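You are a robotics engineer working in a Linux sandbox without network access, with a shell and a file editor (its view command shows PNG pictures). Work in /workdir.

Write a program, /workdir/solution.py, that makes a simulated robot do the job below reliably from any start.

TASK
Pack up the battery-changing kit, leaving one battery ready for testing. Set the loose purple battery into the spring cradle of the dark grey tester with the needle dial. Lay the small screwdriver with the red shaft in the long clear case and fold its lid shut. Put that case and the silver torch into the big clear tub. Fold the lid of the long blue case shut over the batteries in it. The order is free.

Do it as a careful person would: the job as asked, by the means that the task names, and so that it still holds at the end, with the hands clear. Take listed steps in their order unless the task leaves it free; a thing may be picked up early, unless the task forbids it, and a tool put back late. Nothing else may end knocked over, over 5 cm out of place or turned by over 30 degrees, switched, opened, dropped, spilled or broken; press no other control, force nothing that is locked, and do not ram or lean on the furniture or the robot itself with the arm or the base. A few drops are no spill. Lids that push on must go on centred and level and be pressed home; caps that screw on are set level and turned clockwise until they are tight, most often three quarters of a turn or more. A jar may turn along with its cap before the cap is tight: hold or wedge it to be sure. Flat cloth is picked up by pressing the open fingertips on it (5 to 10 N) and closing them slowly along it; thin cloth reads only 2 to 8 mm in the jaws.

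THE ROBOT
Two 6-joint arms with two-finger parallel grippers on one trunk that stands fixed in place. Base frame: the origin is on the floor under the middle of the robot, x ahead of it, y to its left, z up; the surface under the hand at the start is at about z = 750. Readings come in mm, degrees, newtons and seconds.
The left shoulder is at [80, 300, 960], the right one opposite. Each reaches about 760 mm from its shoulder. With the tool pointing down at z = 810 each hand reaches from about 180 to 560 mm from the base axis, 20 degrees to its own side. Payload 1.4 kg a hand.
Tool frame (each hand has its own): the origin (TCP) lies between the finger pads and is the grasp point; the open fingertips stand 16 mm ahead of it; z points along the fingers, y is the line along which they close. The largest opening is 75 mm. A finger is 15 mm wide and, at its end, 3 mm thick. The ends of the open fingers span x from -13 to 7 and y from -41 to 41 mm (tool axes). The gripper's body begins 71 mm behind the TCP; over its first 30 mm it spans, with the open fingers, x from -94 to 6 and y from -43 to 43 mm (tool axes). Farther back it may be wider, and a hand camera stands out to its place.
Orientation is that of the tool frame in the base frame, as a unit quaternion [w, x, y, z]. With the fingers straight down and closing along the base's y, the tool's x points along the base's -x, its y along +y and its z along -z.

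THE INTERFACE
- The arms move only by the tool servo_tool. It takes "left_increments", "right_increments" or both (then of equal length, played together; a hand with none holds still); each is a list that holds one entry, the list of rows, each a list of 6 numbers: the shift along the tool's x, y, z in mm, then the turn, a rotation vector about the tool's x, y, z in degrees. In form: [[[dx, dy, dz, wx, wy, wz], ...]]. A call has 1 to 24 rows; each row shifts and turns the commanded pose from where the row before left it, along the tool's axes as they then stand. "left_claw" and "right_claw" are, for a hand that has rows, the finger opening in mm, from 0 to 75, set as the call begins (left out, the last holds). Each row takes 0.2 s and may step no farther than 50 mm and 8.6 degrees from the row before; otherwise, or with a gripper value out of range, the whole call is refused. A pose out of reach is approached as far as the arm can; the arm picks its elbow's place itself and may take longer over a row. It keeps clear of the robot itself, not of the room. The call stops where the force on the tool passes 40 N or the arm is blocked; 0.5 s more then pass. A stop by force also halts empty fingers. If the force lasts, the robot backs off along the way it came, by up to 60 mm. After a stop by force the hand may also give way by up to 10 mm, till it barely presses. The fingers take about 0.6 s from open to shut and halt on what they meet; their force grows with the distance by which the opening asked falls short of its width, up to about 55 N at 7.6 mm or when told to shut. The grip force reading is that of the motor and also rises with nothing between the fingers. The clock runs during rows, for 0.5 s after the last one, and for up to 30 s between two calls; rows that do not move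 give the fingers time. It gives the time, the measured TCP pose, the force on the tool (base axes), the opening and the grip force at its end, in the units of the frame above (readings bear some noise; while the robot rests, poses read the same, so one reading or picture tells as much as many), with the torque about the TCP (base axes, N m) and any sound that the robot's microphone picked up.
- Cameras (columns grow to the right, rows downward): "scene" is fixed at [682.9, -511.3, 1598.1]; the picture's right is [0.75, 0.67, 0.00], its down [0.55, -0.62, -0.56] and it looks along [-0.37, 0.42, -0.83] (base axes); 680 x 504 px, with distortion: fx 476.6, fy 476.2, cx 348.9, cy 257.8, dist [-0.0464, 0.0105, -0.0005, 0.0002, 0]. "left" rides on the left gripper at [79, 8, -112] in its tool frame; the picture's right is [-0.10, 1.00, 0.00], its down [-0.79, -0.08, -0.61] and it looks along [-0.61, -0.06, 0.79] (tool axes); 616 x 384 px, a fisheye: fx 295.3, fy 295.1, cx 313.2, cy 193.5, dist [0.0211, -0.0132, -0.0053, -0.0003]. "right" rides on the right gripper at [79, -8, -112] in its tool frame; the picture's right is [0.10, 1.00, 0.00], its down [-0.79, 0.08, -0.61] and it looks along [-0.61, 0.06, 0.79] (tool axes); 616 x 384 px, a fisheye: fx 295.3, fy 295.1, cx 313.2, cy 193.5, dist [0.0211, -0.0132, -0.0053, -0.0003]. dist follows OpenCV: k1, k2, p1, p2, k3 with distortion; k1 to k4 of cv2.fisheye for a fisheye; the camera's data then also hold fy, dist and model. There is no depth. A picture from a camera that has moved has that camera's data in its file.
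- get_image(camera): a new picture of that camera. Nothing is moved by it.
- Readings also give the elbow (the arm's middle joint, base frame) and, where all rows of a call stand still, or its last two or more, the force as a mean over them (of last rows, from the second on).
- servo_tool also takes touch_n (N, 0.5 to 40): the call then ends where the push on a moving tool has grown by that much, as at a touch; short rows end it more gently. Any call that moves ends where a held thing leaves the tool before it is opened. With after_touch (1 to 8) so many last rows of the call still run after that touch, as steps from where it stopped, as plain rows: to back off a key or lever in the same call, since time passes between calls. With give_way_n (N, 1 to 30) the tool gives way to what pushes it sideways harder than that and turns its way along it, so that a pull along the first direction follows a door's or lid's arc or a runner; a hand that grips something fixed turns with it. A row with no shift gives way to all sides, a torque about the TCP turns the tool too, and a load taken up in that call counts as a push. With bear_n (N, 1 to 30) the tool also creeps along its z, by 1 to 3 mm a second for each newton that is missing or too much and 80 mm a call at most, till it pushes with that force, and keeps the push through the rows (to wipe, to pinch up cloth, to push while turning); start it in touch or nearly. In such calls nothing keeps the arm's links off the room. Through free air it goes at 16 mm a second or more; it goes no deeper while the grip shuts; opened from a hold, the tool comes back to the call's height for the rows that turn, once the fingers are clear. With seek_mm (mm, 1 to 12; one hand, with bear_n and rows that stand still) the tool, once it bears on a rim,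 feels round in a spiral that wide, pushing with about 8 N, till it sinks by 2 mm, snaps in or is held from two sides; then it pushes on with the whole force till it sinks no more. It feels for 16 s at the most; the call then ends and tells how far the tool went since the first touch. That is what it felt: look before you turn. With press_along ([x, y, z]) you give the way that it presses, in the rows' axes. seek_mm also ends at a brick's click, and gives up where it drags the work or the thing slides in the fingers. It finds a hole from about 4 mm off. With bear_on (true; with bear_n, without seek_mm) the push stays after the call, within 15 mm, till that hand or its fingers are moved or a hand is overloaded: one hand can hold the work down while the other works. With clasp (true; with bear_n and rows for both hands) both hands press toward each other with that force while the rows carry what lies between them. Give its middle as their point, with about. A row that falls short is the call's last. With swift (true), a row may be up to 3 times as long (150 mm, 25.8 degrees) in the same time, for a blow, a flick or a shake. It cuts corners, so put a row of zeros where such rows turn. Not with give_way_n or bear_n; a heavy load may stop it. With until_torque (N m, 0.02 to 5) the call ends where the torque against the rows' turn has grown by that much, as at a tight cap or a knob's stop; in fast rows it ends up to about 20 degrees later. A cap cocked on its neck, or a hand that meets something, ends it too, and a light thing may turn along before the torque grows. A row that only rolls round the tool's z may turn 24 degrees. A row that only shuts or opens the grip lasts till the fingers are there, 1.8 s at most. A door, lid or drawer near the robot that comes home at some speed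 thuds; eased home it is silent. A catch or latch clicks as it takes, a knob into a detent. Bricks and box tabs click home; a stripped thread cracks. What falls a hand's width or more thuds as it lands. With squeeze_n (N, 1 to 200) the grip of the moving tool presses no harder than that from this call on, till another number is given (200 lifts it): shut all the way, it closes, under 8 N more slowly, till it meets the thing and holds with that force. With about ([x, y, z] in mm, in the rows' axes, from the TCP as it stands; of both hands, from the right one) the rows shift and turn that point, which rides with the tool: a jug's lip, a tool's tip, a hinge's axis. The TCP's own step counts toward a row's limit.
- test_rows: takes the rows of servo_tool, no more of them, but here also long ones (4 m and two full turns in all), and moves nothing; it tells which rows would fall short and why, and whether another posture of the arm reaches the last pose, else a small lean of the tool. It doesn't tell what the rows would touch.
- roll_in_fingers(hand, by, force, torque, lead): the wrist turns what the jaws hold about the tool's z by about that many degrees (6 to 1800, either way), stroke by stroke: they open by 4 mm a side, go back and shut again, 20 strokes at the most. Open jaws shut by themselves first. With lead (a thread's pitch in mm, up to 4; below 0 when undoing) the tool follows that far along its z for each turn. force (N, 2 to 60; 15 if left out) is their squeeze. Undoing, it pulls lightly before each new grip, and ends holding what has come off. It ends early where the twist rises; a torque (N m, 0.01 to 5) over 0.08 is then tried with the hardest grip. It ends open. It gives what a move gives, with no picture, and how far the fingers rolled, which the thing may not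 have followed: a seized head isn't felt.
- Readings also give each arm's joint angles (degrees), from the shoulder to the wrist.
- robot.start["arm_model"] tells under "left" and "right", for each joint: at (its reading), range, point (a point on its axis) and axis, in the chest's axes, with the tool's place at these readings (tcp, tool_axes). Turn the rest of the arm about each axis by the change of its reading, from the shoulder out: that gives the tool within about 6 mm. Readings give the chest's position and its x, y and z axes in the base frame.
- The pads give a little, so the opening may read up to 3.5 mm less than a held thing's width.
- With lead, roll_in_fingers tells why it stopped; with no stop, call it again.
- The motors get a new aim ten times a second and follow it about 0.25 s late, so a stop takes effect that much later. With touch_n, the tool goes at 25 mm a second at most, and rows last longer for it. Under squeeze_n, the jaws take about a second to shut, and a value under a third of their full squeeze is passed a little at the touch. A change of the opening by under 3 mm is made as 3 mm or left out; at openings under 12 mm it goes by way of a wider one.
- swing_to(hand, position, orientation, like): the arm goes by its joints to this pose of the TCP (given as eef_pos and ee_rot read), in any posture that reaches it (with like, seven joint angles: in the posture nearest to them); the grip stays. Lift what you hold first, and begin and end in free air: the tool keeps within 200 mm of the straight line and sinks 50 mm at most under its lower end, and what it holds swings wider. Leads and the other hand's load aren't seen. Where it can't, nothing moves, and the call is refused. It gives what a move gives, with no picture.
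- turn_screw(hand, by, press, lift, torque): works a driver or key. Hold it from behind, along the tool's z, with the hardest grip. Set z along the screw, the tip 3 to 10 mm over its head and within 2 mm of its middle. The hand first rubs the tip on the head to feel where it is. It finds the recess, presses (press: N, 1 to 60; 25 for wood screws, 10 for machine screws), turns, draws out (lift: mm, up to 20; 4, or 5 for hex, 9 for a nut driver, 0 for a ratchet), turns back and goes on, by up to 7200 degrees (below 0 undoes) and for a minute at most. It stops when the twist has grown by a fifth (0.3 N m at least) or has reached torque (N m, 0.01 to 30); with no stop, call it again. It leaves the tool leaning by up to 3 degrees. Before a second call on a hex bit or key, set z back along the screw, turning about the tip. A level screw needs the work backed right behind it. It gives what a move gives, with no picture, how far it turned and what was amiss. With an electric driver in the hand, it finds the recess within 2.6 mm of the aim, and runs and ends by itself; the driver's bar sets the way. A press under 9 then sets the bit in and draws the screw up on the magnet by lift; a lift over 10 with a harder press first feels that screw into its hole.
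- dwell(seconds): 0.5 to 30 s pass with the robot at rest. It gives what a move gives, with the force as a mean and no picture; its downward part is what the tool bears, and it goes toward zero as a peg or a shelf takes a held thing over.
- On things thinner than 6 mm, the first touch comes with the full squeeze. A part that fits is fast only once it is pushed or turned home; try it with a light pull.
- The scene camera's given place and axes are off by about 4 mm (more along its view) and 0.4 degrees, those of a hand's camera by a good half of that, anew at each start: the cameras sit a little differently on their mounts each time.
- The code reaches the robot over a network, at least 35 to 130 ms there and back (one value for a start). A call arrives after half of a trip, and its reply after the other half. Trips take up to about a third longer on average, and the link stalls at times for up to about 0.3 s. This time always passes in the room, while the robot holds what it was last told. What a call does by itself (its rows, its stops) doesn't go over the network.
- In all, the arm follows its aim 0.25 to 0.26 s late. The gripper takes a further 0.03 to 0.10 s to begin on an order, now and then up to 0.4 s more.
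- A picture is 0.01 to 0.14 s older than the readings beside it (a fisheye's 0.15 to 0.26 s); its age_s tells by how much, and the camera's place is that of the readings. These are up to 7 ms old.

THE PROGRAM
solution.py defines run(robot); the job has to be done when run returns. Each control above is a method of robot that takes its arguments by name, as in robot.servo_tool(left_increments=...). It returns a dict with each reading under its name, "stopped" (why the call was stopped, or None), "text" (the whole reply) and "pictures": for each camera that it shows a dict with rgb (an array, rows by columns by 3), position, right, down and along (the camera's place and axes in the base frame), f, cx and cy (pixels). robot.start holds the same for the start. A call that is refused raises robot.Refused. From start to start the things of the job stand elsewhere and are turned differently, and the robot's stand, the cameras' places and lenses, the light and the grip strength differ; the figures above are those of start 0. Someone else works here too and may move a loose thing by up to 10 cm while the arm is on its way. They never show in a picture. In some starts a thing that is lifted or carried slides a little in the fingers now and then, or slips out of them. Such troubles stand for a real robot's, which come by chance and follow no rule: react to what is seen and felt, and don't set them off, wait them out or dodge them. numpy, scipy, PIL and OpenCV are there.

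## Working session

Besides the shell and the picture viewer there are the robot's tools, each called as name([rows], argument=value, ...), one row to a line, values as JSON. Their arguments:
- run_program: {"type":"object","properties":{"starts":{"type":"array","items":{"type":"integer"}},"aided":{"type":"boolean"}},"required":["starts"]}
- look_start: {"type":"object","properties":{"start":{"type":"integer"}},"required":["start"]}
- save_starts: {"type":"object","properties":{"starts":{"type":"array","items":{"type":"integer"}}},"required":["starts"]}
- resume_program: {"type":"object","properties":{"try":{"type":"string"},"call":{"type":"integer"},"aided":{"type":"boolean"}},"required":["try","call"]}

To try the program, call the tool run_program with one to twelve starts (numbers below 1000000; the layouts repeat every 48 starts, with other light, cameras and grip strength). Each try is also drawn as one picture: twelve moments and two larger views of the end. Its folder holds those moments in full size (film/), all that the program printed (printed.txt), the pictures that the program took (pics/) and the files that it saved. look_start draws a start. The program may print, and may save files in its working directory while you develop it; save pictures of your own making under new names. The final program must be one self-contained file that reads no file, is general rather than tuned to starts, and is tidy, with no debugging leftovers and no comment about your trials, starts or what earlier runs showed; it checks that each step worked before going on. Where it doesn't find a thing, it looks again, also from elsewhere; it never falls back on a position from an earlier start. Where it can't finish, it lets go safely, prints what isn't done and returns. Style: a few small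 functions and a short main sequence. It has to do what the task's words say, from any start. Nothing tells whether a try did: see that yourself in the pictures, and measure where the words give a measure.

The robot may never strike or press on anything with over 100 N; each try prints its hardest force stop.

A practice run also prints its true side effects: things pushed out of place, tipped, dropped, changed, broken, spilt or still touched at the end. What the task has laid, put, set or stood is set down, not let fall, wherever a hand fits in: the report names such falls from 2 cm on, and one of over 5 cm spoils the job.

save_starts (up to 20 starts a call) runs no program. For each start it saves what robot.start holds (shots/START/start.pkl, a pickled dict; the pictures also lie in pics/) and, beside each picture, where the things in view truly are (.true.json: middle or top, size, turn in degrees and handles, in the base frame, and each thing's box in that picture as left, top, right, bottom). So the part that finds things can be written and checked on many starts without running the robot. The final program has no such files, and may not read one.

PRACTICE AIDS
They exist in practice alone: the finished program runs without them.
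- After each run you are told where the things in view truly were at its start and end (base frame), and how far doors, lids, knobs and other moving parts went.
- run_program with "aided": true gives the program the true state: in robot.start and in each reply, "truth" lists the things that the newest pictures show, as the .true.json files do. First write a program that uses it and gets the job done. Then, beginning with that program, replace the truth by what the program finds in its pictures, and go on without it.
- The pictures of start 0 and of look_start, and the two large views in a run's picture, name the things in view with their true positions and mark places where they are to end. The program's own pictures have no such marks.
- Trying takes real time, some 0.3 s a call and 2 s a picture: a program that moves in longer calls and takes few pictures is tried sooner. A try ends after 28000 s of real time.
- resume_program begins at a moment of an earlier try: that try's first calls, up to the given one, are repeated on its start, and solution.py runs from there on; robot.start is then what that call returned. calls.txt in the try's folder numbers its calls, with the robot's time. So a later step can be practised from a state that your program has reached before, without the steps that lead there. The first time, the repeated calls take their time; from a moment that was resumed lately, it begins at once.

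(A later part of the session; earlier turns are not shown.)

run_program(starts=[215,216,217,218,219,220,221,222,223,224,225,226])

```text
start 215: the program ran to its end; ended at 398 s after 266 calls; force stops 0; side effects: none; picture: runs/070_start215/film.png
truly, at the start (base frame, mm): doubtful battery middle [658.0, 276.0, 757.0], turned -110.0 degrees; tester cradle top [627.0, 147.0, 760.0], turned -90.0 degrees; small screwdriver middle [318.0, 162.0, 757.0], turned -75.0 degrees; clear case top [463.0, 194.0, 754.0], turned -47.0 degrees; clear case lid middle [494.0, 223.0, 804.0], turned to 95.0 degrees (shut 0.0, open 95.0); clear case middle [463.0, 194.0, 759.0], turned -47.0 degrees; clear plastic tub middle [503.0, -70.0, 808.0], turned -90.0 degrees; torch middle [315.0, -89.0, 772.0], turned -89.0 degrees; blue case lid middle [506.0, -340.0, 808.0], turned to 90.0 degrees (shut 0.0, open 95.0); new battery middle [443.0, -274.0, 761.0], turned -88.0 degrees; new battery middle [459.0, -276.0, 761.0], turned -91.0 degrees; new battery middle [476.0, -282.0, 761.0], turned 94.0 degrees; blue case middle [463.0, -340.0, 760.0], turned -90.0 degrees; test button middle [651.0, 150.0, 773.0], slid to -0.0 (shut 0.0, open 3.0); battery tester middle [663.0, 150.0, 764.0], turned -90.0 degrees; remote control middle [662.0, 540.0, 763.0], turned -86.0 degrees
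truly, at the end (base frame, mm): doubtful battery middle [627.0, 142.0, 767.0], turned -89.0 degrees; tester cradle top [627.0, 142.0, 760.0], turned -88.0 degrees; small screwdriver middle [504.0, -87.0, 765.0], turned -178.0 degrees; clear case top [504.0, -64.0, 758.0], turned -178.0 degrees; clear case lid middle [504.0, -63.0, 778.0], turned to -0.0 degrees (shut 0.0, open 95.0); clear case middle [504.0, -64.0, 763.0], turned -178.0 degrees; clear plastic tub middle [504.0, -76.0, 808.0], turned -90.0 degrees; torch middle [501.0, -143.0, 776.0], turned 180.0 degrees; blue case lid middle [462.0, -340.0, 775.0], turned to -0.0 degrees (shut 0.0, open 95.0); blue case middle [463.0, -340.0, 760.0], turned -90.0 degrees; new battery middle [443.0, -274.0, 761.0], turned -88.0 degrees; new battery middle [459.0, -276.0, 761.0], turned -91.0 degrees
truly, parts that move: clear case lid turns from 0 (shut) to 95 (open) degrees: 95 at the start, -0 to 95 on the way, -0 at the end; blue case lid turns from 0 (shut) to 95 (open) degrees: 90 at the start, -0 to 90 on the way, -0 at the end; test button slides from 0 (shut) to 3 (open) mm: -0 at the start, -0 to -0 on the way, -0 at the end; tester cradle spring slides from 0 (shut) to 6 (open) mm: -0 at the start, -0 to 3.6 on the way, 2.8 at the end; reverse button slides from 0 (shut) to 2 (open) mm: -0 at the start, -0 to -0 on the way, -0 at the end; forward button slides from 0 (shut) to 2 (open) mm: -0 at the start, -0 to -0 on the way, -0 at the end; pink case lid turns from 0 (shut) to 95 (open) degrees: -0 at the start, -0 to -0 on the way, -0 at the end; tester needle turns from -50 (shut) to 50 (open) degrees: -50 at the start, -50 to -50 on the way, -50 at the end

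start 216: the program ran to its end; ended at 356 s after 246 calls; force stops 0; side effects: none; picture: runs/070_start216/film.png
truly, at the start (base frame, mm): doubtful battery middle [617.0, 230.0, 757.0], turned -114.0 degrees; tester cradle top [604.0, 42.0, 760.0], turned -90.0 degrees; small screwdriver middle [274.0, -5.0, 757.0], turned 82.0 degrees; clear case top [381.0, 101.0, 754.0], turned -88.0 degrees; clear case lid middle [424.0, 102.0, 804.0], turned to 95.0 degrees (shut 0.0, open 95.0); clear case middle [381.0, 101.0, 759.0], turned -88.0 degrees; clear plastic tub middle [511.0, -165.0, 808.0], turned -2.0 degrees; torch middle [282.0, -275.0, 772.0], turned -76.0 degrees; blue case lid middle [483.0, -445.0, 808.0], turned to 90.0 degrees (shut 0.0, open 95.0); new battery middle [420.0, -379.0, 761.0], turned -88.0 degrees; new battery middle [436.0, -381.0, 761.0], turned -91.0 degrees; new battery middle [453.0, -387.0, 761.0], turned 94.0 degrees; blue case middle [440.0, -445.0, 760.0], turned -90.0 degrees; notebook middle [630.0, -480.0, 756.0], turned -6.0 degrees; test button middle [628.0, 45.0, 773.0], slid to -0.0 (shut 0.0, open 3.0); battery tester middle [640.0, 45.0, 764.0], turned -90.0 degrees
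truly, at the end (base frame, mm): doubtful battery middle [601.0, 31.0, 767.0], turned -89.0 degrees; tester cradle top [600.0, 31.0, 760.0], turned -88.0 degrees; small screwdriver middle [505.0, -171.0, 765.0], turned -93.0 degrees; clear case top [501.0, -164.0, 758.0], turned 88.0 degrees; clear case lid middle [501.0, -164.0, 778.0], turned to -0.0 degrees (shut 0.0, open 95.0); clear case middle [501.0, -164.0, 763.0], turned 88.0 degrees; clear plastic tub middle [511.0, -165.0, 808.0], turned -3.0 degrees; torch middle [576.0, -169.0, 776.0], turned -93.0 degrees; blue case lid middle [439.0, -445.0, 775.0], turned to -0.0 degrees (shut 0.0, open 95.0); blue case middle [440.0, -445.0, 760.0], turned -90.0 degrees; new battery middle [420.0, -379.0, 761.0], turned -88.0 degrees; new battery middle [436.0, -381.0, 761.0], turned -91.0 degrees; new battery middle [453.0, -387.0, 761.0], turned 94.0 degrees; yellow duster middle [523.0, -742.0, 751.0], its own corners [[413.0, -649.0, 751.0], [428.0, -846.0, 752.0], [626.0, -831.0, 752.0], [611.0, -635.0, 752.0]], 100% lying open
truly, parts that move: clear case lid turns from 0 (shut) to 95 (open) degrees: 95 at the start, -0 to 95 on the way, -0 at the end; blue case lid turns from 0 (shut) to 95 (open) degrees: 90 at the start, -0 to 90 on the way, -0 at the end; test button slides from 0 (shut) to 3 (open) mm: -0 at the start, -0 to -0 on the way, -0 at the end; reverse button slides from 0 (shut) to 2 (open) mm: -0 at the start, -0 to -0 on the way, -0 at the end; forward button slides from 0 (shut) to 2 (open) mm: -0 at the start, -0 to -0 on the way, -0 at the end; tester cradle spring slides from 0 (shut) to 6 (open) mm: -0 at the start, -0 to 3.6 on the way, 2.8 at the end; tester needle turns from -50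 (shut) to 50 (open) degrees: -50 at the start, -50 to -50 on the way, -50 at the end; pink case lid turns from 0 (shut) to 95 (open) degrees: -0 at the start, -0 to -0 on the way, -0 at the end

start 217: the program ran to its end; ended at 411 s after 284 calls; force stops 0; side effects: none; picture: runs/070_start217/film.png
truly, at the start (base frame, mm): doubtful battery middle [626.0, 275.0, 757.0], turned -116.0 degrees; tester cradle top [604.0, 43.0, 760.0], turned -90.0 degrees; small screwdriver middle [373.0, 131.0, 757.0], turned -179.0 degrees; clear case top [443.0, 49.0, 754.0], turned 164.0 degrees; clear case lid middle [431.0, 8.0, 804.0], turned to 95.0 degrees (shut 0.0, open 95.0); clear case middle [443.0, 49.0, 759.0], turned 164.0 degrees; clear plastic tub middle [480.0, -174.0, 808.0], turned -90.0 degrees; torch middle [290.0, -234.0, 772.0], turned -90.0 degrees; blue case lid middle [483.0, -444.0, 808.0], turned to 90.0 degrees (shut 0.0, open 95.0); new battery middle [420.0, -378.0, 761.0], turned -88.0 degrees; new battery middle [436.0, -380.0, 761.0], turned -91.0 degrees; new battery middle [453.0, -386.0, 761.0], turned 94.0 degrees; blue case middle [440.0, -444.0, 760.0], turned -90.0 degrees; remote control middle [612.0, 540.0, 763.0], turned -86.0 degrees; notebook middle [630.0, -530.0, 756.0], turned -6.0 degrees; reverse button middle [646.0, 534.0, 777.0], slid to -0.0 (shut 0.0, open 2.0)
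truly, at the end (base frame, mm): doubtful battery middle [606.0, 36.0, 767.0], turned -90.0 degrees; tester cradle top [604.0, 37.0, 760.0], turned -90.0 degrees; small screwdriver middle [446.0, -167.0, 765.0], turned -160.0 degrees; clear case top [480.0, -162.0, 758.0], turned 180.0 degrees; clear case lid middle [480.0, -162.0, 778.0], turned to -0.0 degrees (shut 0.0, open 95.0); clear case middle [480.0, -162.0, 763.0], turned 180.0 degrees; clear plastic tub middle [480.0, -174.0, 808.0], turned -90.0 degrees; torch middle [476.0, -233.0, 775.0], turned 1.0 degrees; blue case lid middle [439.0, -444.0, 775.0], turned to -0.0 degrees (shut 0.0, open 95.0); blue case middle [440.0, -444.0, 760.0], turned -90.0 degrees; new battery middle [420.0, -378.0, 761.0], turned -88.0 degrees; new battery middle [436.0, -380.0, 761.0], turned -91.0 degrees; new battery middle [453.0, -386.0, 761.0], turned 94.0 degrees; yellow duster middle [523.0, -792.0, 751.0], its own corners [[413.0, -699.0, 751.0], [428.0, -896.0, 752.0], [626.0, -881.0, 752.0], [611.0, -685.0, 752.0]], 100% lying open
truly, parts that move: clear case lid turns from 0 (shut) to 95 (open) degrees: 95 at the start, -0 to 95 on the way, -0 at the end; blue case lid turns from 0 (shut) to 95 (open) degrees: 90 at the start, -0 to 90 on the way, -0 at the end; reverse button slides from 0 (shut) to 2 (open) mm: -0 at the start, -0 to -0 on the way, -0 at the end; test button slides from 0 (shut) to 3 (open) mm: -0 at the start, -0 to -0 on the way, -0 at the end; forward button slides from 0 (shut) to 2 (open) mm: -0 at the start, -0 to -0 on the way, -0 at the end; tester cradle spring slides from 0 (shut) to 6 (open) mm: -0 at the start, -0 to 3.5 on the way, 2.8 at the end; tester needle turns from -50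 (shut) to 50 (open) degrees: -50 at the start, -50 to -50 on the way, -50 at the end
stow_case: the clear case slipped out of the fingers

start 218: the program ran to its end; ended at 397 s after 280 calls; force stops 0; side effects: none; picture: runs/070_start218/film.png
truly, at the start (base frame, mm): doubtful battery middle [669.0, 305.0, 757.0], turned 122.0 degrees; tester cradle top [604.0, 137.0, 760.0], turned -90.0 degrees; small screwdriver middle [280.0, 218.0, 757.0], turned 76.0 degrees; clear case top [457.0, 224.0, 754.0], turned -59.0 degrees; clear case lid middle [494.0, 246.0, 804.0], turned to 95.0 degrees (shut 0.0, open 95.0); clear case middle [457.0, 224.0, 759.0], turned -59.0 degrees; clear plastic tub middle [511.0, -94.0, 808.0], turned 91.0 degrees; torch middle [267.0, -232.0, 772.0], turned 100.0 degrees; blue case lid middle [483.0, -350.0, 808.0], turned to 90.0 degrees (shut 0.0, open 95.0); new battery middle [420.0, -284.0, 761.0], turned -88.0 degrees; new battery middle [436.0, -286.0, 761.0], turned -91.0 degrees; new battery middle [453.0, -292.0, 761.0], turned 94.0 degrees; blue case middle [440.0, -350.0, 760.0], turned -90.0 degrees; tester cradle spring middle [604.0, 162.0, 767.0], slid to -0.0 (shut 0.0, open 6.0); test button middle [628.0, 140.0, 773.0], slid to -0.0 (shut 0.0, open 3.0); notebook middle [630.0, -480.0, 756.0], turned -6.0 degrees
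truly, at the end (base frame, mm): doubtful battery middle [605.0, 126.0, 767.0], turned -87.0 degrees; tester cradle top [604.0, 126.0, 760.0], turned -86.0 degrees; small screwdriver middle [505.0, -103.0, 765.0], turned 1.0 degrees; clear case top [511.0, -81.0, 759.0], turned 0.0 degrees; clear case lid middle [511.0, -82.0, 779.0], turned to -0.0 degrees (shut 0.0, open 95.0); clear case middle [511.0, -81.0, 764.0], turned 0.0 degrees; clear plastic tub middle [511.0, -94.0, 808.0], turned 91.0 degrees; torch middle [507.0, -161.0, 776.0], turned -1.0 degrees; blue case lid middle [439.0, -350.0, 775.0], turned to -0.0 degrees (shut 0.0, open 95.0); blue case middle [439.0, -350.0, 760.0], turned -90.0 degrees; yellow duster middle [523.0, -742.0, 751.0], its own corners [[413.0, -649.0, 751.0], [428.0, -846.0, 752.0], [626.0, -831.0, 752.0], [611.0, -635.0, 752.0]], 100% lying open; new battery middle [420.0, -284.0, 761.0], turned -88.0 degrees; new battery middle [436.0, -286.0, 761.0], turned -91.0 degrees; new battery middle [453.0, -292.0, 761.0], turned 94.0 degrees
truly, parts that move: clear case lid turns from 0 (shut) to 95 (open) degrees: 95 at the start, -0 to 95 on the way, -0 at the end; blue case lid turns from 0 (shut) to 95 (open) degrees: 90 at the start, -0 to 90 on the way, -0 at the end; tester cradle spring slides from 0 (shut) to 6 (open) mm: -0 at the start, -0 to 3.6 on the way, 2.8 at the end; test button slides from 0 (shut) to 3 (open) mm: -0 at the start, -0 to -0 on the way, -0 at the end; reverse button slides from 0 (shut) to 2 (open) mm: -0 at the start, -0 to -0 on the way, -0 at the end; forward button slides from 0 (shut) to 2 (open) mm: -0 at the start, -0 to -0 on the way, -0 at the end; tester needle turns from -50 (shut)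 to 50 (open) degrees: -50 at the start, -50 to -50 on the way, -50 at the end; pink case lid turns from 0 (shut) to 95 (open) degrees: -0 at the start, -0 to -0 on the way, -0 at the end

start 219: the program ran to its end; ended at 342 s after 238 calls; force stops 0; side effects: none; picture: runs/070_start219/film.png
truly, at the start (base frame, mm): doubtful battery middle [514.0, 227.0, 757.0], turned 97.0 degrees; tester cradle top [554.0, 31.0, 760.0], turned -90.0 degrees; small screwdriver middle [213.0, -31.0, 757.0], turned 108.0 degrees; clear case top [394.0, 105.0, 754.0], turned 172.0 degrees; clear case lid middle [388.0, 62.0, 804.0], turned to 95.0 degrees (shut 0.0, open 95.0); clear case middle [394.0, 105.0, 759.0], turned 172.0 degrees; clear plastic tub middle [438.0, -181.0, 808.0], turned -80.0 degrees; torch middle [232.0, -309.0, 772.0], turned 83.0 degrees; blue case lid middle [433.0, -456.0, 808.0], turned to 90.0 degrees (shut 0.0, open 95.0); new battery middle [386.0, -392.0, 761.0], turned -91.0 degrees; new battery middle [370.0, -390.0, 761.0], turned -88.0 degrees; new battery middle [403.0, -398.0, 761.0], turned 94.0 degrees; blue case middle [390.0, -456.0, 760.0], turned -90.0 degrees; notebook middle [580.0, -480.0, 756.0], turned -6.0 degrees; plush bee middle [667.0, 467.0, 778.0]; test button middle [578.0, 34.0, 773.0], slid to -0.0 (shut 0.0, open 3.0)
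truly, at the end (base frame, mm): doubtful battery middle [551.0, 24.0, 767.0], turned -89.0 degrees; tester cradle top [551.0, 24.0, 760.0], turned -88.0 degrees; small screwdriver middle [431.0, -164.0, 765.0], turned -170.0 degrees; clear case top [435.0, -170.0, 758.0], turned -170.0 degrees; clear case lid middle [435.0, -169.0, 778.0], turned to -0.0 degrees (shut 0.0, open 95.0); clear case middle [435.0, -170.0, 763.0], turned -170.0 degrees; clear plastic tub middle [438.0, -181.0, 808.0], turned -80.0 degrees; torch middle [444.0, -247.0, 776.0], turned 8.0 degrees; blue case lid middle [389.0, -456.0, 775.0], turned to -0.0 degrees (shut 0.0, open 95.0); blue case middle [389.0, -456.0, 760.0], turned -90.0 degrees; new battery middle [370.0, -390.0, 761.0], turned -88.0 degrees; new battery middle [386.0, -392.0, 761.0], turned -91.0 degrees; new battery middle [403.0, -398.0, 761.0], turned 94.0 degrees; yellow duster middle [473.0, -742.0, 751.0], its own corners [[363.0, -649.0, 751.0], [378.0, -846.0, 752.0], [576.0, -831.0, 752.0], [561.0, -635.0, 752.0]], 100% lying open; plastic pot plant middle [564.0, 684.0, 823.0], turned -90.0 degrees; remote control middle [562.0, 590.0, 763.0], turned -86.0 degrees
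truly, parts that move: clear case lid turns from 0 (shut) to 95 (open) degrees: 95 at the start, -0 to 95.1 on the way, -0 at the end; blue case lid turns from 0 (shut) to 95 (open) degrees: 90 at the start, -0 to 90 on the way, -0 at the end; test button slides from 0 (shut) to 3 (open) mm: -0 at the start, -0 to -0 on the way, -0 at the end; reverse button slides from 0 (shut) to 2 (open) mm: -0 at the start, -0 to -0 on the way, -0 at the end; forward button slides from 0 (shut) to 2 (open) mm: -0 at the start, -0 to -0 on the way, -0 at the end; tester cradle spring slides from 0 (shut) to 6 (open) mm: -0 at the start, -0 to 3.6 on the way, 2.8 at the end; tester needle turns from -50 (shut) to 50 (open) degrees: -50 at the start, -50 to -50 on the way, -50 at the end

start 220: the program ran to its end; ended at 350 s after 237 calls; force stops 0; side effects: none; picture: runs/070_start220/film.png
truly, at the start (base frame, mm): doubtful battery middle [571.0, 310.0, 757.0], turned 11.0 degrees; tester cradle top [604.0, 110.0, 760.0], turned -90.0 degrees; small screwdriver middle [267.0, 92.0, 757.0], turned 104.0 degrees; clear case top [436.0, 246.0, 754.0], turned 132.0 degrees; clear case lid middle [404.0, 217.0, 804.0], turned to 95.0 degrees (shut 0.0, open 95.0); clear case middle [436.0, 246.0, 759.0], turned 132.0 degrees; clear plastic tub middle [496.0, -107.0, 808.0], turned -173.0 degrees; torch middle [283.0, -100.0, 772.0], turned 102.0 degrees; blue case lid middle [483.0, -377.0, 808.0], turned to 90.0 degrees (shut 0.0, open 95.0); new battery middle [420.0, -311.0, 761.0], turned -88.0 degrees; new battery middle [436.0, -313.0, 761.0], turned -91.0 degrees; new battery middle [453.0, -319.0, 761.0], turned 94.0 degrees; blue case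 middle [440.0, -377.0, 760.0], turned -90.0 degrees; notebook middle [630.0, -480.0, 756.0], turned -6.0 degrees; remote control middle [612.0, 590.0, 763.0], turned -86.0 degrees; plastic pot plant middle [614.0, 684.0, 823.0], turned -90.0 degrees
truly, at the end (base frame, mm): doubtful battery middle [602.0, 101.0, 767.0], turned -88.0 degrees; tester cradle top [601.0, 101.0, 760.0], turned -88.0 degrees; small screwdriver middle [502.0, -109.0, 765.0], turned -82.0 degrees; clear case top [507.0, -106.0, 758.0], turned -83.0 degrees; clear case lid middle [506.0, -106.0, 778.0], turned to -0.0 degrees (shut 0.0, open 95.0); clear case middle [507.0, -106.0, 763.0], turned -83.0 degrees; clear plastic tub middle [496.0, -107.0, 808.0], turned -173.0 degrees; torch middle [430.0, -112.0, 776.0], turned -83.0 degrees; blue case lid middle [439.0, -377.0, 775.0], turned to -0.0 degrees (shut 0.0, open 95.0); blue case middle [440.0, -377.0, 760.0], turned -90.0 degrees; yellow duster middle [523.0, -742.0, 751.0], its own corners [[413.0, -649.0, 751.0], [428.0, -846.0, 752.0], [626.0, -831.0, 752.0], [611.0, -635.0, 752.0]], 100% lying open; new battery middle [420.0, -311.0, 761.0], turned -88.0 degrees; new battery middle [436.0, -313.0, 761.0], turned -91.0 degrees; new battery middle [453.0, -319.0, 761.0], turned 94.0 degrees
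truly, parts that move: clear case lid turns from 0 (shut) to 95 (open) degrees: 95 at the start, -0 to 95 on the way, -0 at the end; blue case lid turns from 0 (shut) to 95 (open) degrees: 90 at the start, -0 to 90 on the way, -0 at the end; reverse button slides from 0 (shut) to 2 (open) mm: -0 at the start, -0 to -0 on the way, -0 at the end; tester cradle spring slides from 0 (shut) to 6 (open) mm: -0 at the start, -0 to 3.5 on the way, 2.8 at the end; test button slides from 0 (shut) to 3 (open) mm: -0 at the start, -0 to -0 on the way, -0 at the end; forward button slides from 0 (shut) to 2 (open) mm: -0 at the start, -0 to -0 on the way, -0 at the end; tester needle turns from -50 (shut) to 50 (open) degrees: -50 at the start, -50 to -50 on the way, -50 at the end; pink case lid turns from 0 (shut) to 95 (open) degrees: -0 at the start, -0 to -0 on the way, -0 at the end

start 221: the program ran to its end; ended at 338 s after 231 calls; force stops 0; side effects: none; picture: runs/070_start221/film.png
truly, at the start (base frame, mm): doubtful battery middle [623.0, 347.0, 757.0], turned -129.0 degrees; tester cradle top [554.0, 253.0, 760.0], turned -90.0 degrees; small screwdriver middle [216.0, 244.0, 757.0], turned 108.0 degrees; clear case top [409.0, 267.0, 754.0], turned -3.0 degrees; clear case lid middle [411.0, 310.0, 804.0], turned to 95.0 degrees (shut 0.0, open 95.0); clear case middle [409.0, 267.0, 759.0], turned -3.0 degrees; clear plastic tub middle [424.0, 26.0, 808.0], turned 90.0 degrees; torch middle [240.0, -24.0, 772.0], turned -90.0 degrees; blue case lid middle [433.0, -234.0, 808.0], turned to 90.0 degrees (shut 0.0, open 95.0); blue case middle [390.0, -234.0, 760.0], turned -90.0 degrees; new battery middle [403.0, -176.0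, 761.0], turned 94.0 degrees; new battery middle [386.0, -170.0, 761.0], turned -91.0 degrees; new battery middle [370.0, -168.0, 761.0], turned -88.0 degrees; notebook middle [580.0, -480.0, 756.0], turned -6.0 degrees; plastic pot plant middle [564.0, 684.0, 823.0], turned -90.0 degrees; remote control middle [562.0, 590.0, 763.0], turned -86.0 degrees
truly, at the end (base frame, mm): doubtful battery middle [548.0, 242.0, 767.0], turned -89.0 degrees; tester cradle top [546.0, 242.0, 760.0], turned -89.0 degrees; small screwdriver middle [422.0, 8.0, 765.0], turned 179.0 degrees; clear case top [424.0, 15.0, 758.0], turned -1.0 degrees; clear case lid middle [424.0, 14.0, 778.0], turned to -0.0 degrees (shut 0.0, open 95.0); clear case middle [424.0, 15.0, 763.0], turned -1.0 degrees; clear plastic tub middle [424.0, 26.0, 808.0], turned 90.0 degrees; torch middle [420.0, 90.0, 776.0], turned -1.0 degrees; blue case lid middle [389.0, -234.0, 775.0], turned to -0.0 degrees (shut 0.0, open 95.0); yellow duster middle [473.0, -742.0, 751.0], its own corners [[363.0, -649.0, 751.0], [378.0, -846.0, 752.0], [576.0, -831.0, 752.0], [561.0, -635.0, 752.0]], 100% lying open; plastic pot plant middle [564.0, 684.0, 823.0], turned -90.0 degrees; remote control middle [562.0, 590.0, 763.0], turned -86.0 degrees; forward button middle [595.0, 601.0, 777.0], slid to -0.0 (shut 0.0, open 2.0); reverse button middle [596.0, 584.0, 777.0], slid to -0.0 (shut 0.0, open 2.0)
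truly, parts that move: clear case lid turns from 0 (shut) to 95 (open) degrees: 95 at the start, -0 to 95 on the way, -0 at the end; blue case lid turns from 0 (shut) to 95 (open) degrees: 90 at the start, -0 to 90 on the way, -0 at the end; tester cradle spring slides from 0 (shut) to 6 (open) mm: -0 at the start, -0 to 3.5 on the way, 2.8 at the end; test button slides from 0 (shut) to 3 (open) mm: -0 at the start, -0 to -0 on the way, -0 at the end; reverse button slides from 0 (shut) to 2 (open) mm: -0 at the start, -0 to -0 on the way, -0 at the end; forward button slides from 0 (shut) to 2 (open) mm: -0 at the start, -0 to -0 on the way, -0 at the end; tester needle turns from -50 (shut) to 50 (open) degrees: -50 at the start, -50 to -50 on the way, -50 at the end; pink case lid turns from 0 (shut) to 95 (open) degrees: -0 at the start, -0 to -0 on the way, -0 at the end

start 222: the program ran to its end; ended at 469 s after 319 calls; force stops 0; side effects: none; picture: runs/070_start222/film.png
truly, at the start (base frame, mm): doubtful battery middle [618.0, 239.0, 757.0], turned -132.0 degrees; tester cradle top [604.0, 118.0, 760.0], turned -90.0 degrees; small screwdriver middle [284.0, 218.0, 757.0], turned -108.0 degrees; clear case top [480.0, 221.0, 754.0], turned 68.0 degrees; clear case lid middle [440.0, 237.0, 804.0], turned to 95.0 degrees (shut 0.0, open 95.0); clear case middle [480.0, 221.0, 759.0], turned 68.0 degrees; clear plastic tub middle [520.0, -93.0, 808.0], turned -3.0 degrees; torch middle [288.0, -215.0, 772.0], turned 126.0 degrees; blue case lid middle [483.0, -369.0, 808.0], turned to 90.0 degrees (shut 0.0, open 95.0); new battery middle [420.0, -303.0, 761.0], turned -88.0 degrees; new battery middle [436.0, -305.0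, 761.0], turned -91.0 degrees; new battery middle [453.0, -311.0, 761.0], turned 94.0 degrees; blue case middle [440.0, -369.0, 760.0], turned -90.0 degrees; tester cradle spring middle [604.0, 143.0, 767.0], slid to -0.0 (shut 0.0, open 6.0); test button middle [628.0, 121.0, 773.0], slid to -0.0 (shut 0.0, open 3.0); battery tester middle [640.0, 121.0, 764.0], turned -90.0 degrees
truly, at the end (base frame, mm): doubtful battery middle [604.0, 113.0, 767.0], turned -89.0 degrees; tester cradle top [603.0, 113.0, 760.0], turned -88.0 degrees; small screwdriver middle [536.0, -94.0, 765.0], turned 89.0 degrees; clear case top [532.0, -93.0, 758.0], turned 88.0 degrees; clear case lid middle [532.0, -93.0, 778.0], turned to -0.0 degrees (shut 0.0, open 95.0); clear case middle [532.0, -93.0, 763.0], turned 88.0 degrees; clear plastic tub middle [520.0, -93.0, 808.0], turned -3.0 degrees; torch middle [459.0, -93.0, 775.0], turned 82.0 degrees; blue case lid middle [439.0, -369.0, 775.0], turned to -0.0 degrees (shut 0.0, open 95.0); blue case middle [440.0, -369.0, 760.0], turned -90.0 degrees; new battery middle [420.0, -303.0, 761.0], turned -88.0 degrees; new battery middle [436.0, -305.0, 761.0], turned -91.0 degrees; new battery middle [453.0, -311.0, 761.0], turned 94.0 degrees; yellow duster middle [523.0, -792.0, 751.0], its own corners [[413.0, -699.0, 751.0], [428.0, -896.0, 752.0], [626.0, -881.0, 752.0], [611.0, -685.0, 752.0]], 100% lying open
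truly, parts that move: clear case lid turns from 0 (shut) to 95 (open) degrees: 95 at the start, -0 to 95 on the way, -0 at the end; blue case lid turns from 0 (shut) to 95 (open) degrees: 90 at the start, -0 to 90 on the way, -0 at the end; tester cradle spring slides from 0 (shut) to 6 (open) mm: -0 at the start, -0 to 3.5 on the way, 2.8 at the end; test button slides from 0 (shut) to 3 (open) mm: -0 at the start, -0 to -0 on the way, -0 at the end; reverse button slides from 0 (shut) to 2 (open) mm: -0 at the start, -0 to -0 on the way, -0 at the end; forward button slides from 0 (shut) to 2 (open) mm: -0 at the start, -0 to -0 on the way, -0 at the end; tester needle turns from -50 (shut) to 50 (open) degrees: -50 at the start, -50 to -50 on the way, -50 at the end; pink case lid turns from 0 (shut) to 95 (open) degrees: -0 at the start, -0 to -0 on the way, -0 at the end
stow_torch: the torch is not where it was

start 223: the program ran to its end; ended at 392 s after 280 calls; force stops 0; side effects: none; picture: runs/070_start223/film.png
truly, at the start (base frame, mm): doubtful battery middle [634.0, 372.0, 757.0], turned -139.0 degrees; tester cradle top [604.0, 137.0, 760.0], turned -90.0 degrees; small screwdriver middle [275.0, 268.0, 757.0], turned 118.0 degrees; clear case top [479.0, 223.0, 754.0], turned -84.0 degrees; clear case lid middle [522.0, 228.0, 804.0], turned to 95.0 degrees (shut 0.0, open 95.0); clear case middle [479.0, 223.0, 759.0], turned -84.0 degrees; clear plastic tub middle [548.0, -81.0, 808.0], turned 83.0 degrees; torch middle [290.0, -140.0, 772.0], turned -90.0 degrees; blue case lid middle [483.0, -350.0, 808.0], turned to 90.0 degrees (shut 0.0, open 95.0); new battery middle [420.0, -284.0, 761.0], turned -88.0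 degrees; new battery middle [436.0, -286.0, 761.0], turned -91.0 degrees; new battery middle [453.0, -292.0, 761.0], turned 94.0 degrees; blue case middle [440.0, -350.0, 760.0], turned -90.0 degrees; notebook middle [630.0, -480.0, 756.0], turned -6.0 degrees; remote control middle [612.0, 590.0, 763.0], turned -86.0 degrees; plastic pot plant middle [614.0, 684.0, 823.0], turned -90.0 degrees
truly, at the end (base frame, mm): doubtful battery middle [604.0, 128.0, 767.0], turned -90.0 degrees; tester cradle top [603.0, 128.0, 760.0], turned -90.0 degrees; small screwdriver middle [540.0, -98.0, 770.0], turned -98.0 degrees; clear case top [566.0, -85.0, 766.0], turned 82.0 degrees; clear case lid middle [565.0, -84.0, 786.0], turned to -0.0 degrees (shut 0.0, open 95.0); clear case middle [566.0, -84.0, 771.0], turned 82.0 degrees; clear plastic tub middle [548.0, -82.0, 808.0], turned 83.0 degrees; torch middle [491.0, -79.0, 776.0], turned 83.0 degrees; blue case lid middle [439.0, -350.0, 775.0], turned to -0.0 degrees (shut 0.0, open 95.0); blue case middle [440.0, -350.0, 760.0], turned -90.0 degrees; yellow duster middle [523.0, -742.0, 751.0], its own corners [[413.0, -649.0, 751.0], [428.0, -846.0, 752.0], [626.0, -831.0, 752.0], [611.0, -635.0, 752.0]], 100% lying open; new battery middle [420.0, -284.0, 761.0], turned -88.0 degrees; new battery middle [436.0, -286.0, 761.0], turned -91.0 degrees; new battery middle [453.0, -292.0, 761.0], turned 94.0 degrees
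truly, parts that move: clear case lid turns from 0 (shut) to 95 (open) degrees: 95 at the start, -0 to 95 on the way, -0 at the end; blue case lid turns from 0 (shut) to 95 (open) degrees: 90 at the start, -0 to 90 on the way, -0 at the end; test button slides from 0 (shut) to 3 (open) mm: -0 at the start, -0 to -0 on the way, -0 at the end; tester cradle spring slides from 0 (shut) to 6 (open) mm: -0 at the start, -0 to 3.6 on the way, 2.8 at the end; reverse button slides from 0 (shut) to 2 (open) mm: -0 at the start, -0 to -0 on the way, -0 at the end; forward button slides from 0 (shut) to 2 (open) mm: -0 at the start, -0 to -0 on the way, -0 at the end; tester needle turns from -50 (shut) to 50 (open) degrees: -50 at the start, -50 to -50 on the way, -50 at the end; pink case lid turns from 0 (shut) to 95 (open) degrees: -0 at the start, -0 to -0 on the way, -0 at the end
stow_torch: the torch is not where it was

start 224: the program ran to its end; ended at 344 s after 248 calls; force stops 0; side effects: none; picture: runs/070_start224/film.png
truly, at the start (base frame, mm): doubtful battery middle [403.0, 191.0, 757.0], turned -2.0 degrees; tester cradle top [554.0, 81.0, 760.0], turned -90.0 degrees; small screwdriver middle [229.0, 150.0, 757.0], turned -70.0 degrees; clear case top [389.0, 103.0, 754.0], turned 9.0 degrees; clear case lid middle [382.0, 146.0, 804.0], turned to 95.0 degrees (shut 0.0, open 95.0); clear case middle [389.0, 103.0, 759.0], turned 9.0 degrees; clear plastic tub middle [560.0, -130.0, 808.0], turned -82.0 degrees; torch middle [265.0, -218.0, 772.0], turned -2.0 degrees; blue case lid middle [433.0, -406.0, 808.0], turned to 90.0 degrees (shut 0.0, open 95.0); new battery middle [386.0, -342.0, 761.0], turned -91.0 degrees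; new battery middle [370.0, -340.0, 761.0], turned -88.0 degrees; new battery middle [403.0, -348.0, 761.0], turned 94.0 degrees; blue case middle [390.0, -406.0, 760.0], turned -90.0 degrees; notebook middle [580.0, -430.0, 756.0], turned -6.0 degrees; tester cradle spring middle [554.0, 106.0, 767.0], slid to -0.0 (shut 0.0, open 6.0); test button middle [578.0, 84.0, 773.0], slid to -0.0 (shut 0.0, open 3.0)
truly, at the end (base frame, mm): doubtful battery middle [551.0, 71.0, 767.0], turned -91.0 degrees; tester cradle top [551.0, 71.0, 760.0], turned -90.0 degrees; small screwdriver middle [574.0, -129.0, 770.0], turned -81.0 degrees; clear case top [571.0, -129.0, 763.0], turned 98.0 degrees; clear case lid middle [571.0, -129.0, 783.0], turned to -0.0 degrees (shut 0.0, open 95.0); clear case middle [571.0, -129.0, 769.0], turned 98.0 degrees; clear plastic tub middle [560.0, -130.0, 808.0], turned -82.0 degrees; torch middle [494.0, -142.0, 776.0], turned -83.0 degrees; blue case lid middle [389.0, -406.0, 775.0], turned to -0.0 degrees (shut 0.0, open 95.0); blue case middle [390.0, -406.0, 760.0], turned -90.0 degrees; yellow duster middle [473.0, -692.0, 751.0], its own corners [[363.0, -599.0, 751.0], [378.0, -796.0, 752.0], [576.0, -781.0, 752.0], [561.0, -585.0, 752.0]], 100% lying open; new battery middle [370.0, -340.0, 761.0], turned -88.0 degrees; new battery middle [386.0, -342.0, 761.0], turned -91.0 degrees; new battery middle [403.0, -348.0, 761.0], turned 94.0 degrees; remote control middle [562.0, 640.0, 763.0], turned -86.0 degrees; plastic pot plant middle [564.0, 734.0, 823.0], turned -90.0 degrees
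truly, parts that move: clear case lid turns from 0 (shut) to 95 (open) degrees: 95 at the start, -0 to 95.4 on the way, -0 at the end; blue case lid turns from 0 (shut) to 95 (open) degrees: 90 at the start, -0 to 90 on the way, -0 at the end; tester cradle spring slides from 0 (shut) to 6 (open) mm: -0 at the start, -0 to 3.5 on the way, 2.8 at the end; test button slides from 0 (shut) to 3 (open) mm: -0 at the start, -0 to -0 on the way, -0 at the end; reverse button slides from 0 (shut) to 2 (open) mm: -0 at the start, -0 to -0 on the way, -0 at the end; tester needle turns from -50 (shut) to 50 (open) degrees: -50 at the start, -50 to -50 on the way, -50 at the end; pink case lid turns from 0 (shut) to 95 (open) degrees: -0 at the start, -0 to -0 on the way, -0 at the end

start 225: the program ran to its end; ended at 396 s after 279 calls; force stops 0; side effects: none; picture: runs/070_start225/film.png
truly, at the start (base frame, mm): doubtful battery middle [586.0, 215.0, 757.0], turned 107.0 degrees; tester cradle top [654.0, 83.0, 760.0], turned -90.0 degrees; small screwdriver middle [335.0, 206.0, 757.0], turned 80.0 degrees; clear case top [480.0, 108.0, 754.0], turned 10.0 degrees; clear case lid middle [472.0, 150.0, 804.0], turned to 95.0 degrees (shut 0.0, open 95.0); clear case middle [480.0, 108.0, 759.0], turned 10.0 degrees; clear plastic tub middle [537.0, -121.0, 808.0], turned 177.0 degrees; torch middle [332.0, -265.0, 772.0], turned -77.0 degrees; blue case lid middle [533.0, -404.0, 808.0], turned to 90.0 degrees (shut 0.0, open 95.0); new battery middle [470.0, -338.0, 761.0], turned -88.0 degrees; new battery middle [486.0, -340.0, 761.0], turned -91.0 degrees; new battery middle [503.0, -346.0, 761.0], turned 94.0 degrees; blue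 case middle [490.0, -404.0, 760.0], turned -90.0 degrees; notebook middle [680.0, -480.0, 756.0], turned -6.0 degrees; test button middle [678.0, 86.0, 773.0], slid to -0.0 (shut 0.0, open 3.0); battery tester middle [690.0, 86.0, 764.0], turned -90.0 degrees
truly, at the end (base frame, mm): doubtful battery middle [656.0, 75.0, 767.0], turned -89.0 degrees; tester cradle top [656.0, 75.0, 760.0], turned -89.0 degrees; small screwdriver middle [524.0, -136.0, 765.0], turned 87.0 degrees; clear case top [549.0, -122.0, 758.0], turned 87.0 degrees; clear case lid middle [549.0, -122.0, 778.0], turned to -0.0 degrees (shut 0.0, open 95.0); clear case middle [549.0, -122.0, 763.0], turned 87.0 degrees; clear plastic tub middle [537.0, -121.0, 808.0], turned 177.0 degrees; torch middle [470.0, -119.0, 776.0], turned 87.0 degrees; blue case lid middle [489.0, -404.0, 775.0], turned to -0.0 degrees (shut 0.0, open 95.0); blue case middle [490.0, -404.0, 760.0], turned -90.0 degrees; new battery middle [470.0, -338.0, 761.0], turned -88.0 degrees; new battery middle [486.0, -340.0, 761.0], turned -91.0 degrees
truly, parts that move: clear case lid turns from 0 (shut) to 95 (open) degrees: 95 at the start, -0 to 95 on the way, -0 at the end; blue case lid turns from 0 (shut) to 95 (open) degrees: 90 at the start, -0 to 90 on the way, -0 at the end; test button slides from 0 (shut) to 3 (open) mm: -0 at the start, -0 to -0 on the way, -0 at the end; reverse button slides from 0 (shut) to 2 (open) mm: -0 at the start, -0 to -0 on the way, -0 at the end; forward button slides from 0 (shut) to 2 (open) mm: -0 at the start, -0 to -0 on the way, -0 at the end; tester cradle spring slides from 0 (shut) to 6 (open) mm: -0 at the start, -0 to 3.5 on the way, 2.8 at the end; tester needle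 turns from -50 (shut) to 50 (open) degrees: -50 at the start, -50 to -50 on the way, -50 at the end; pink case lid turns from 0 (shut) to 95 (open) degrees: -0 at the start, -0 to -0 on the way, -0 at the end
stow_torch: the torch is not where it was

start 226: the program ran to its end; ended at 352 s after 251 calls; force stops 0; side effects: none; picture: runs/070_start226/film.png
truly, at the start (base frame, mm): doubtful battery middle [586.0, 380.0, 757.0], turned 166.0 degrees; tester cradle top [604.0, 204.0, 760.0], turned -90.0 degrees; small screwdriver middle [294.0, 162.0, 757.0], turned -111.0 degrees; clear case top [477.0, 258.0, 754.0], turned 103.0 degrees; clear case lid middle [435.0, 249.0, 804.0], turned to 95.0 degrees (shut 0.0, open 95.0); clear case middle [477.0, 258.0, 759.0], turned 103.0 degrees; clear plastic tub middle [480.0, -13.0, 808.0], turned -90.0 degrees; torch middle [282.0, -41.0, 772.0], turned 93.0 degrees; blue case lid middle [483.0, -283.0, 808.0], turned to 90.0 degrees (shut 0.0, open 95.0); blue case middle [440.0, -283.0, 760.0], turned -90.0 degrees; new battery middle [420.0, -217.0, 761.0], turned -88.0 degrees; new battery middle [436.0, -219.0, 761.0], turned -91.0 degrees; new battery middle [453.0, -225.0, 761.0], turned 94.0 degrees; notebook middle [630.0, -430.0, 756.0], turned -6.0 degrees; remote control middle [612.0, 640.0, 763.0], turned -86.0 degrees; plastic pot plant middle [614.0, 734.0, 823.0], turned -90.0 degrees
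truly, at the end (base frame, mm): doubtful battery middle [602.0, 196.0, 767.0], turned -90.0 degrees; tester cradle top [602.0, 196.0, 760.0], turned -89.0 degrees; small screwdriver middle [473.0, -4.0, 769.0], turned 89.0 degrees; clear case top [498.0, -14.0, 765.0], turned 89.0 degrees; clear case lid middle [496.0, -14.0, 785.0], turned to -0.0 degrees (shut 0.0, open 95.0); clear case middle [497.0, -14.0, 770.0], turned 89.0 degrees; clear plastic tub middle [480.0, -13.0, 808.0], turned -90.0 degrees; torch middle [426.0, -19.0, 776.0], turned 88.0 degrees; blue case lid middle [439.0, -283.0, 775.0], turned to -0.0 degrees (shut 0.0, open 95.0); yellow duster middle [523.0, -692.0, 751.0], its own corners [[413.0, -599.0, 751.0], [428.0, -796.0, 752.0], [626.0, -781.0, 752.0], [611.0, -585.0, 752.0]], 100% lying open
truly, parts that move: clear case lid turns from 0 (shut) to 95 (open) degrees: 95 at the start, -0 to 95.1 on the way, -0 at the end; blue case lid turns from 0 (shut) to 95 (open) degrees: 90 at the start, -0 to 90 on the way, -0 at the end; reverse button slides from 0 (shut) to 2 (open) mm: -0 at the start, -0 to -0 on the way, -0 at the end; tester cradle spring slides from 0 (shut) to 6 (open) mm: -0 at the start, -0 to 3.6 on the way, 2.8 at the end; test button slides from 0 (shut) to 3 (open) mm: -0 at the start, -0 to -0 on the way, -0 at the end; tester needle turns from -50 (shut) to 50 (open) degrees: -50 at the start, -50 to -50 on the way, -50 at the end; forward button slides from 0 (shut) to 2 (open) mm: -0 at the start, -0 to -0 on the way, -0 at the end; pink case lid turns from 0 (shut) to 95 (open) degrees: -0 at the start, -0 to -0 on the way, -0 at the end
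```

```bash
cd /workdir && cmp solution.py final_v5.py && echo same && python3 -m py_compile solution.py && echo compiles && wc solution.py && grep -nE "open\(|truth|pickle|imread|imwrite|\.save\(|np\.load|start [0-9]|TODO|debug" solution.py; tail -60 solution.py
```

```text
same
compiles
 1908 11372 90779 solution.py
def load_battery(bench):
    battery, tester = bench.battery, bench.tester
    bench.locate(tester, battery)
    if on_cradle(bench):
        inspect_cradle(bench)
    if on_cradle(bench) and not past_spring(bench):
        free_battery(bench)
    if not on_cradle(bench):
        insert_battery(bench)
    allowed = 1.0
    for _ in range(4):
        inspect_cradle(bench)
        heights = off_seat(bench)[:, 2]
        if not past_spring(bench):
            break
        if heights.mean() < allowed and heights.max() < allowed + 2.2:
            return
        allowed += 1.7 if press_battery(bench) else 0.4     # the pictures alone hardly tell the last millimetres
    raise Trouble("the battery does not sit in the cradle")


# ---------------------------------------------------------------- the job

JOB = {     # each step with its words and the step that it has to wait for
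    Bench.survey: ("find the things", None),
    shut_blue_case: ("shut the blue case", Bench.survey),
    stow_screwdriver: ("lay the screwdriver in the clear case", Bench.survey),
    shut_clear_case: ("shut the clear case", stow_screwdriver),
    load_battery: ("set the battery into the tester", Bench.survey),
    stow_case: ("put the clear case into the tub", shut_clear_case),
    stow_torch: ("put the torch into the tub", Bench.survey),
    return_tub: ("push the tub back to its place", Bench.survey),
}


def attempt(bench, step, tries=4):
    """Takes a step, beginning it anew after trouble, at last with empty hands; tells whether it got done."""
    for failures in range(tries):
        try:
            if failures > 1:
                put_back(bench)
            step(bench)
            return True
        except Exception as trouble:
            print(f"{step.__name__}: {trouble}")
    return False


def run(robot):
    bench, done = Bench(robot), {None}
    for step in 2 * list(JOB):
        if step not in done and JOB[step][1] in done:
            if attempt(bench, step):
                done.add(step)
            else:
                attempt(bench, put_back)
    attempt(bench, Bench.stand_clear)
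    for step in JOB:
        if step not in done:
            print("Not done:", JOB[step][0])
```

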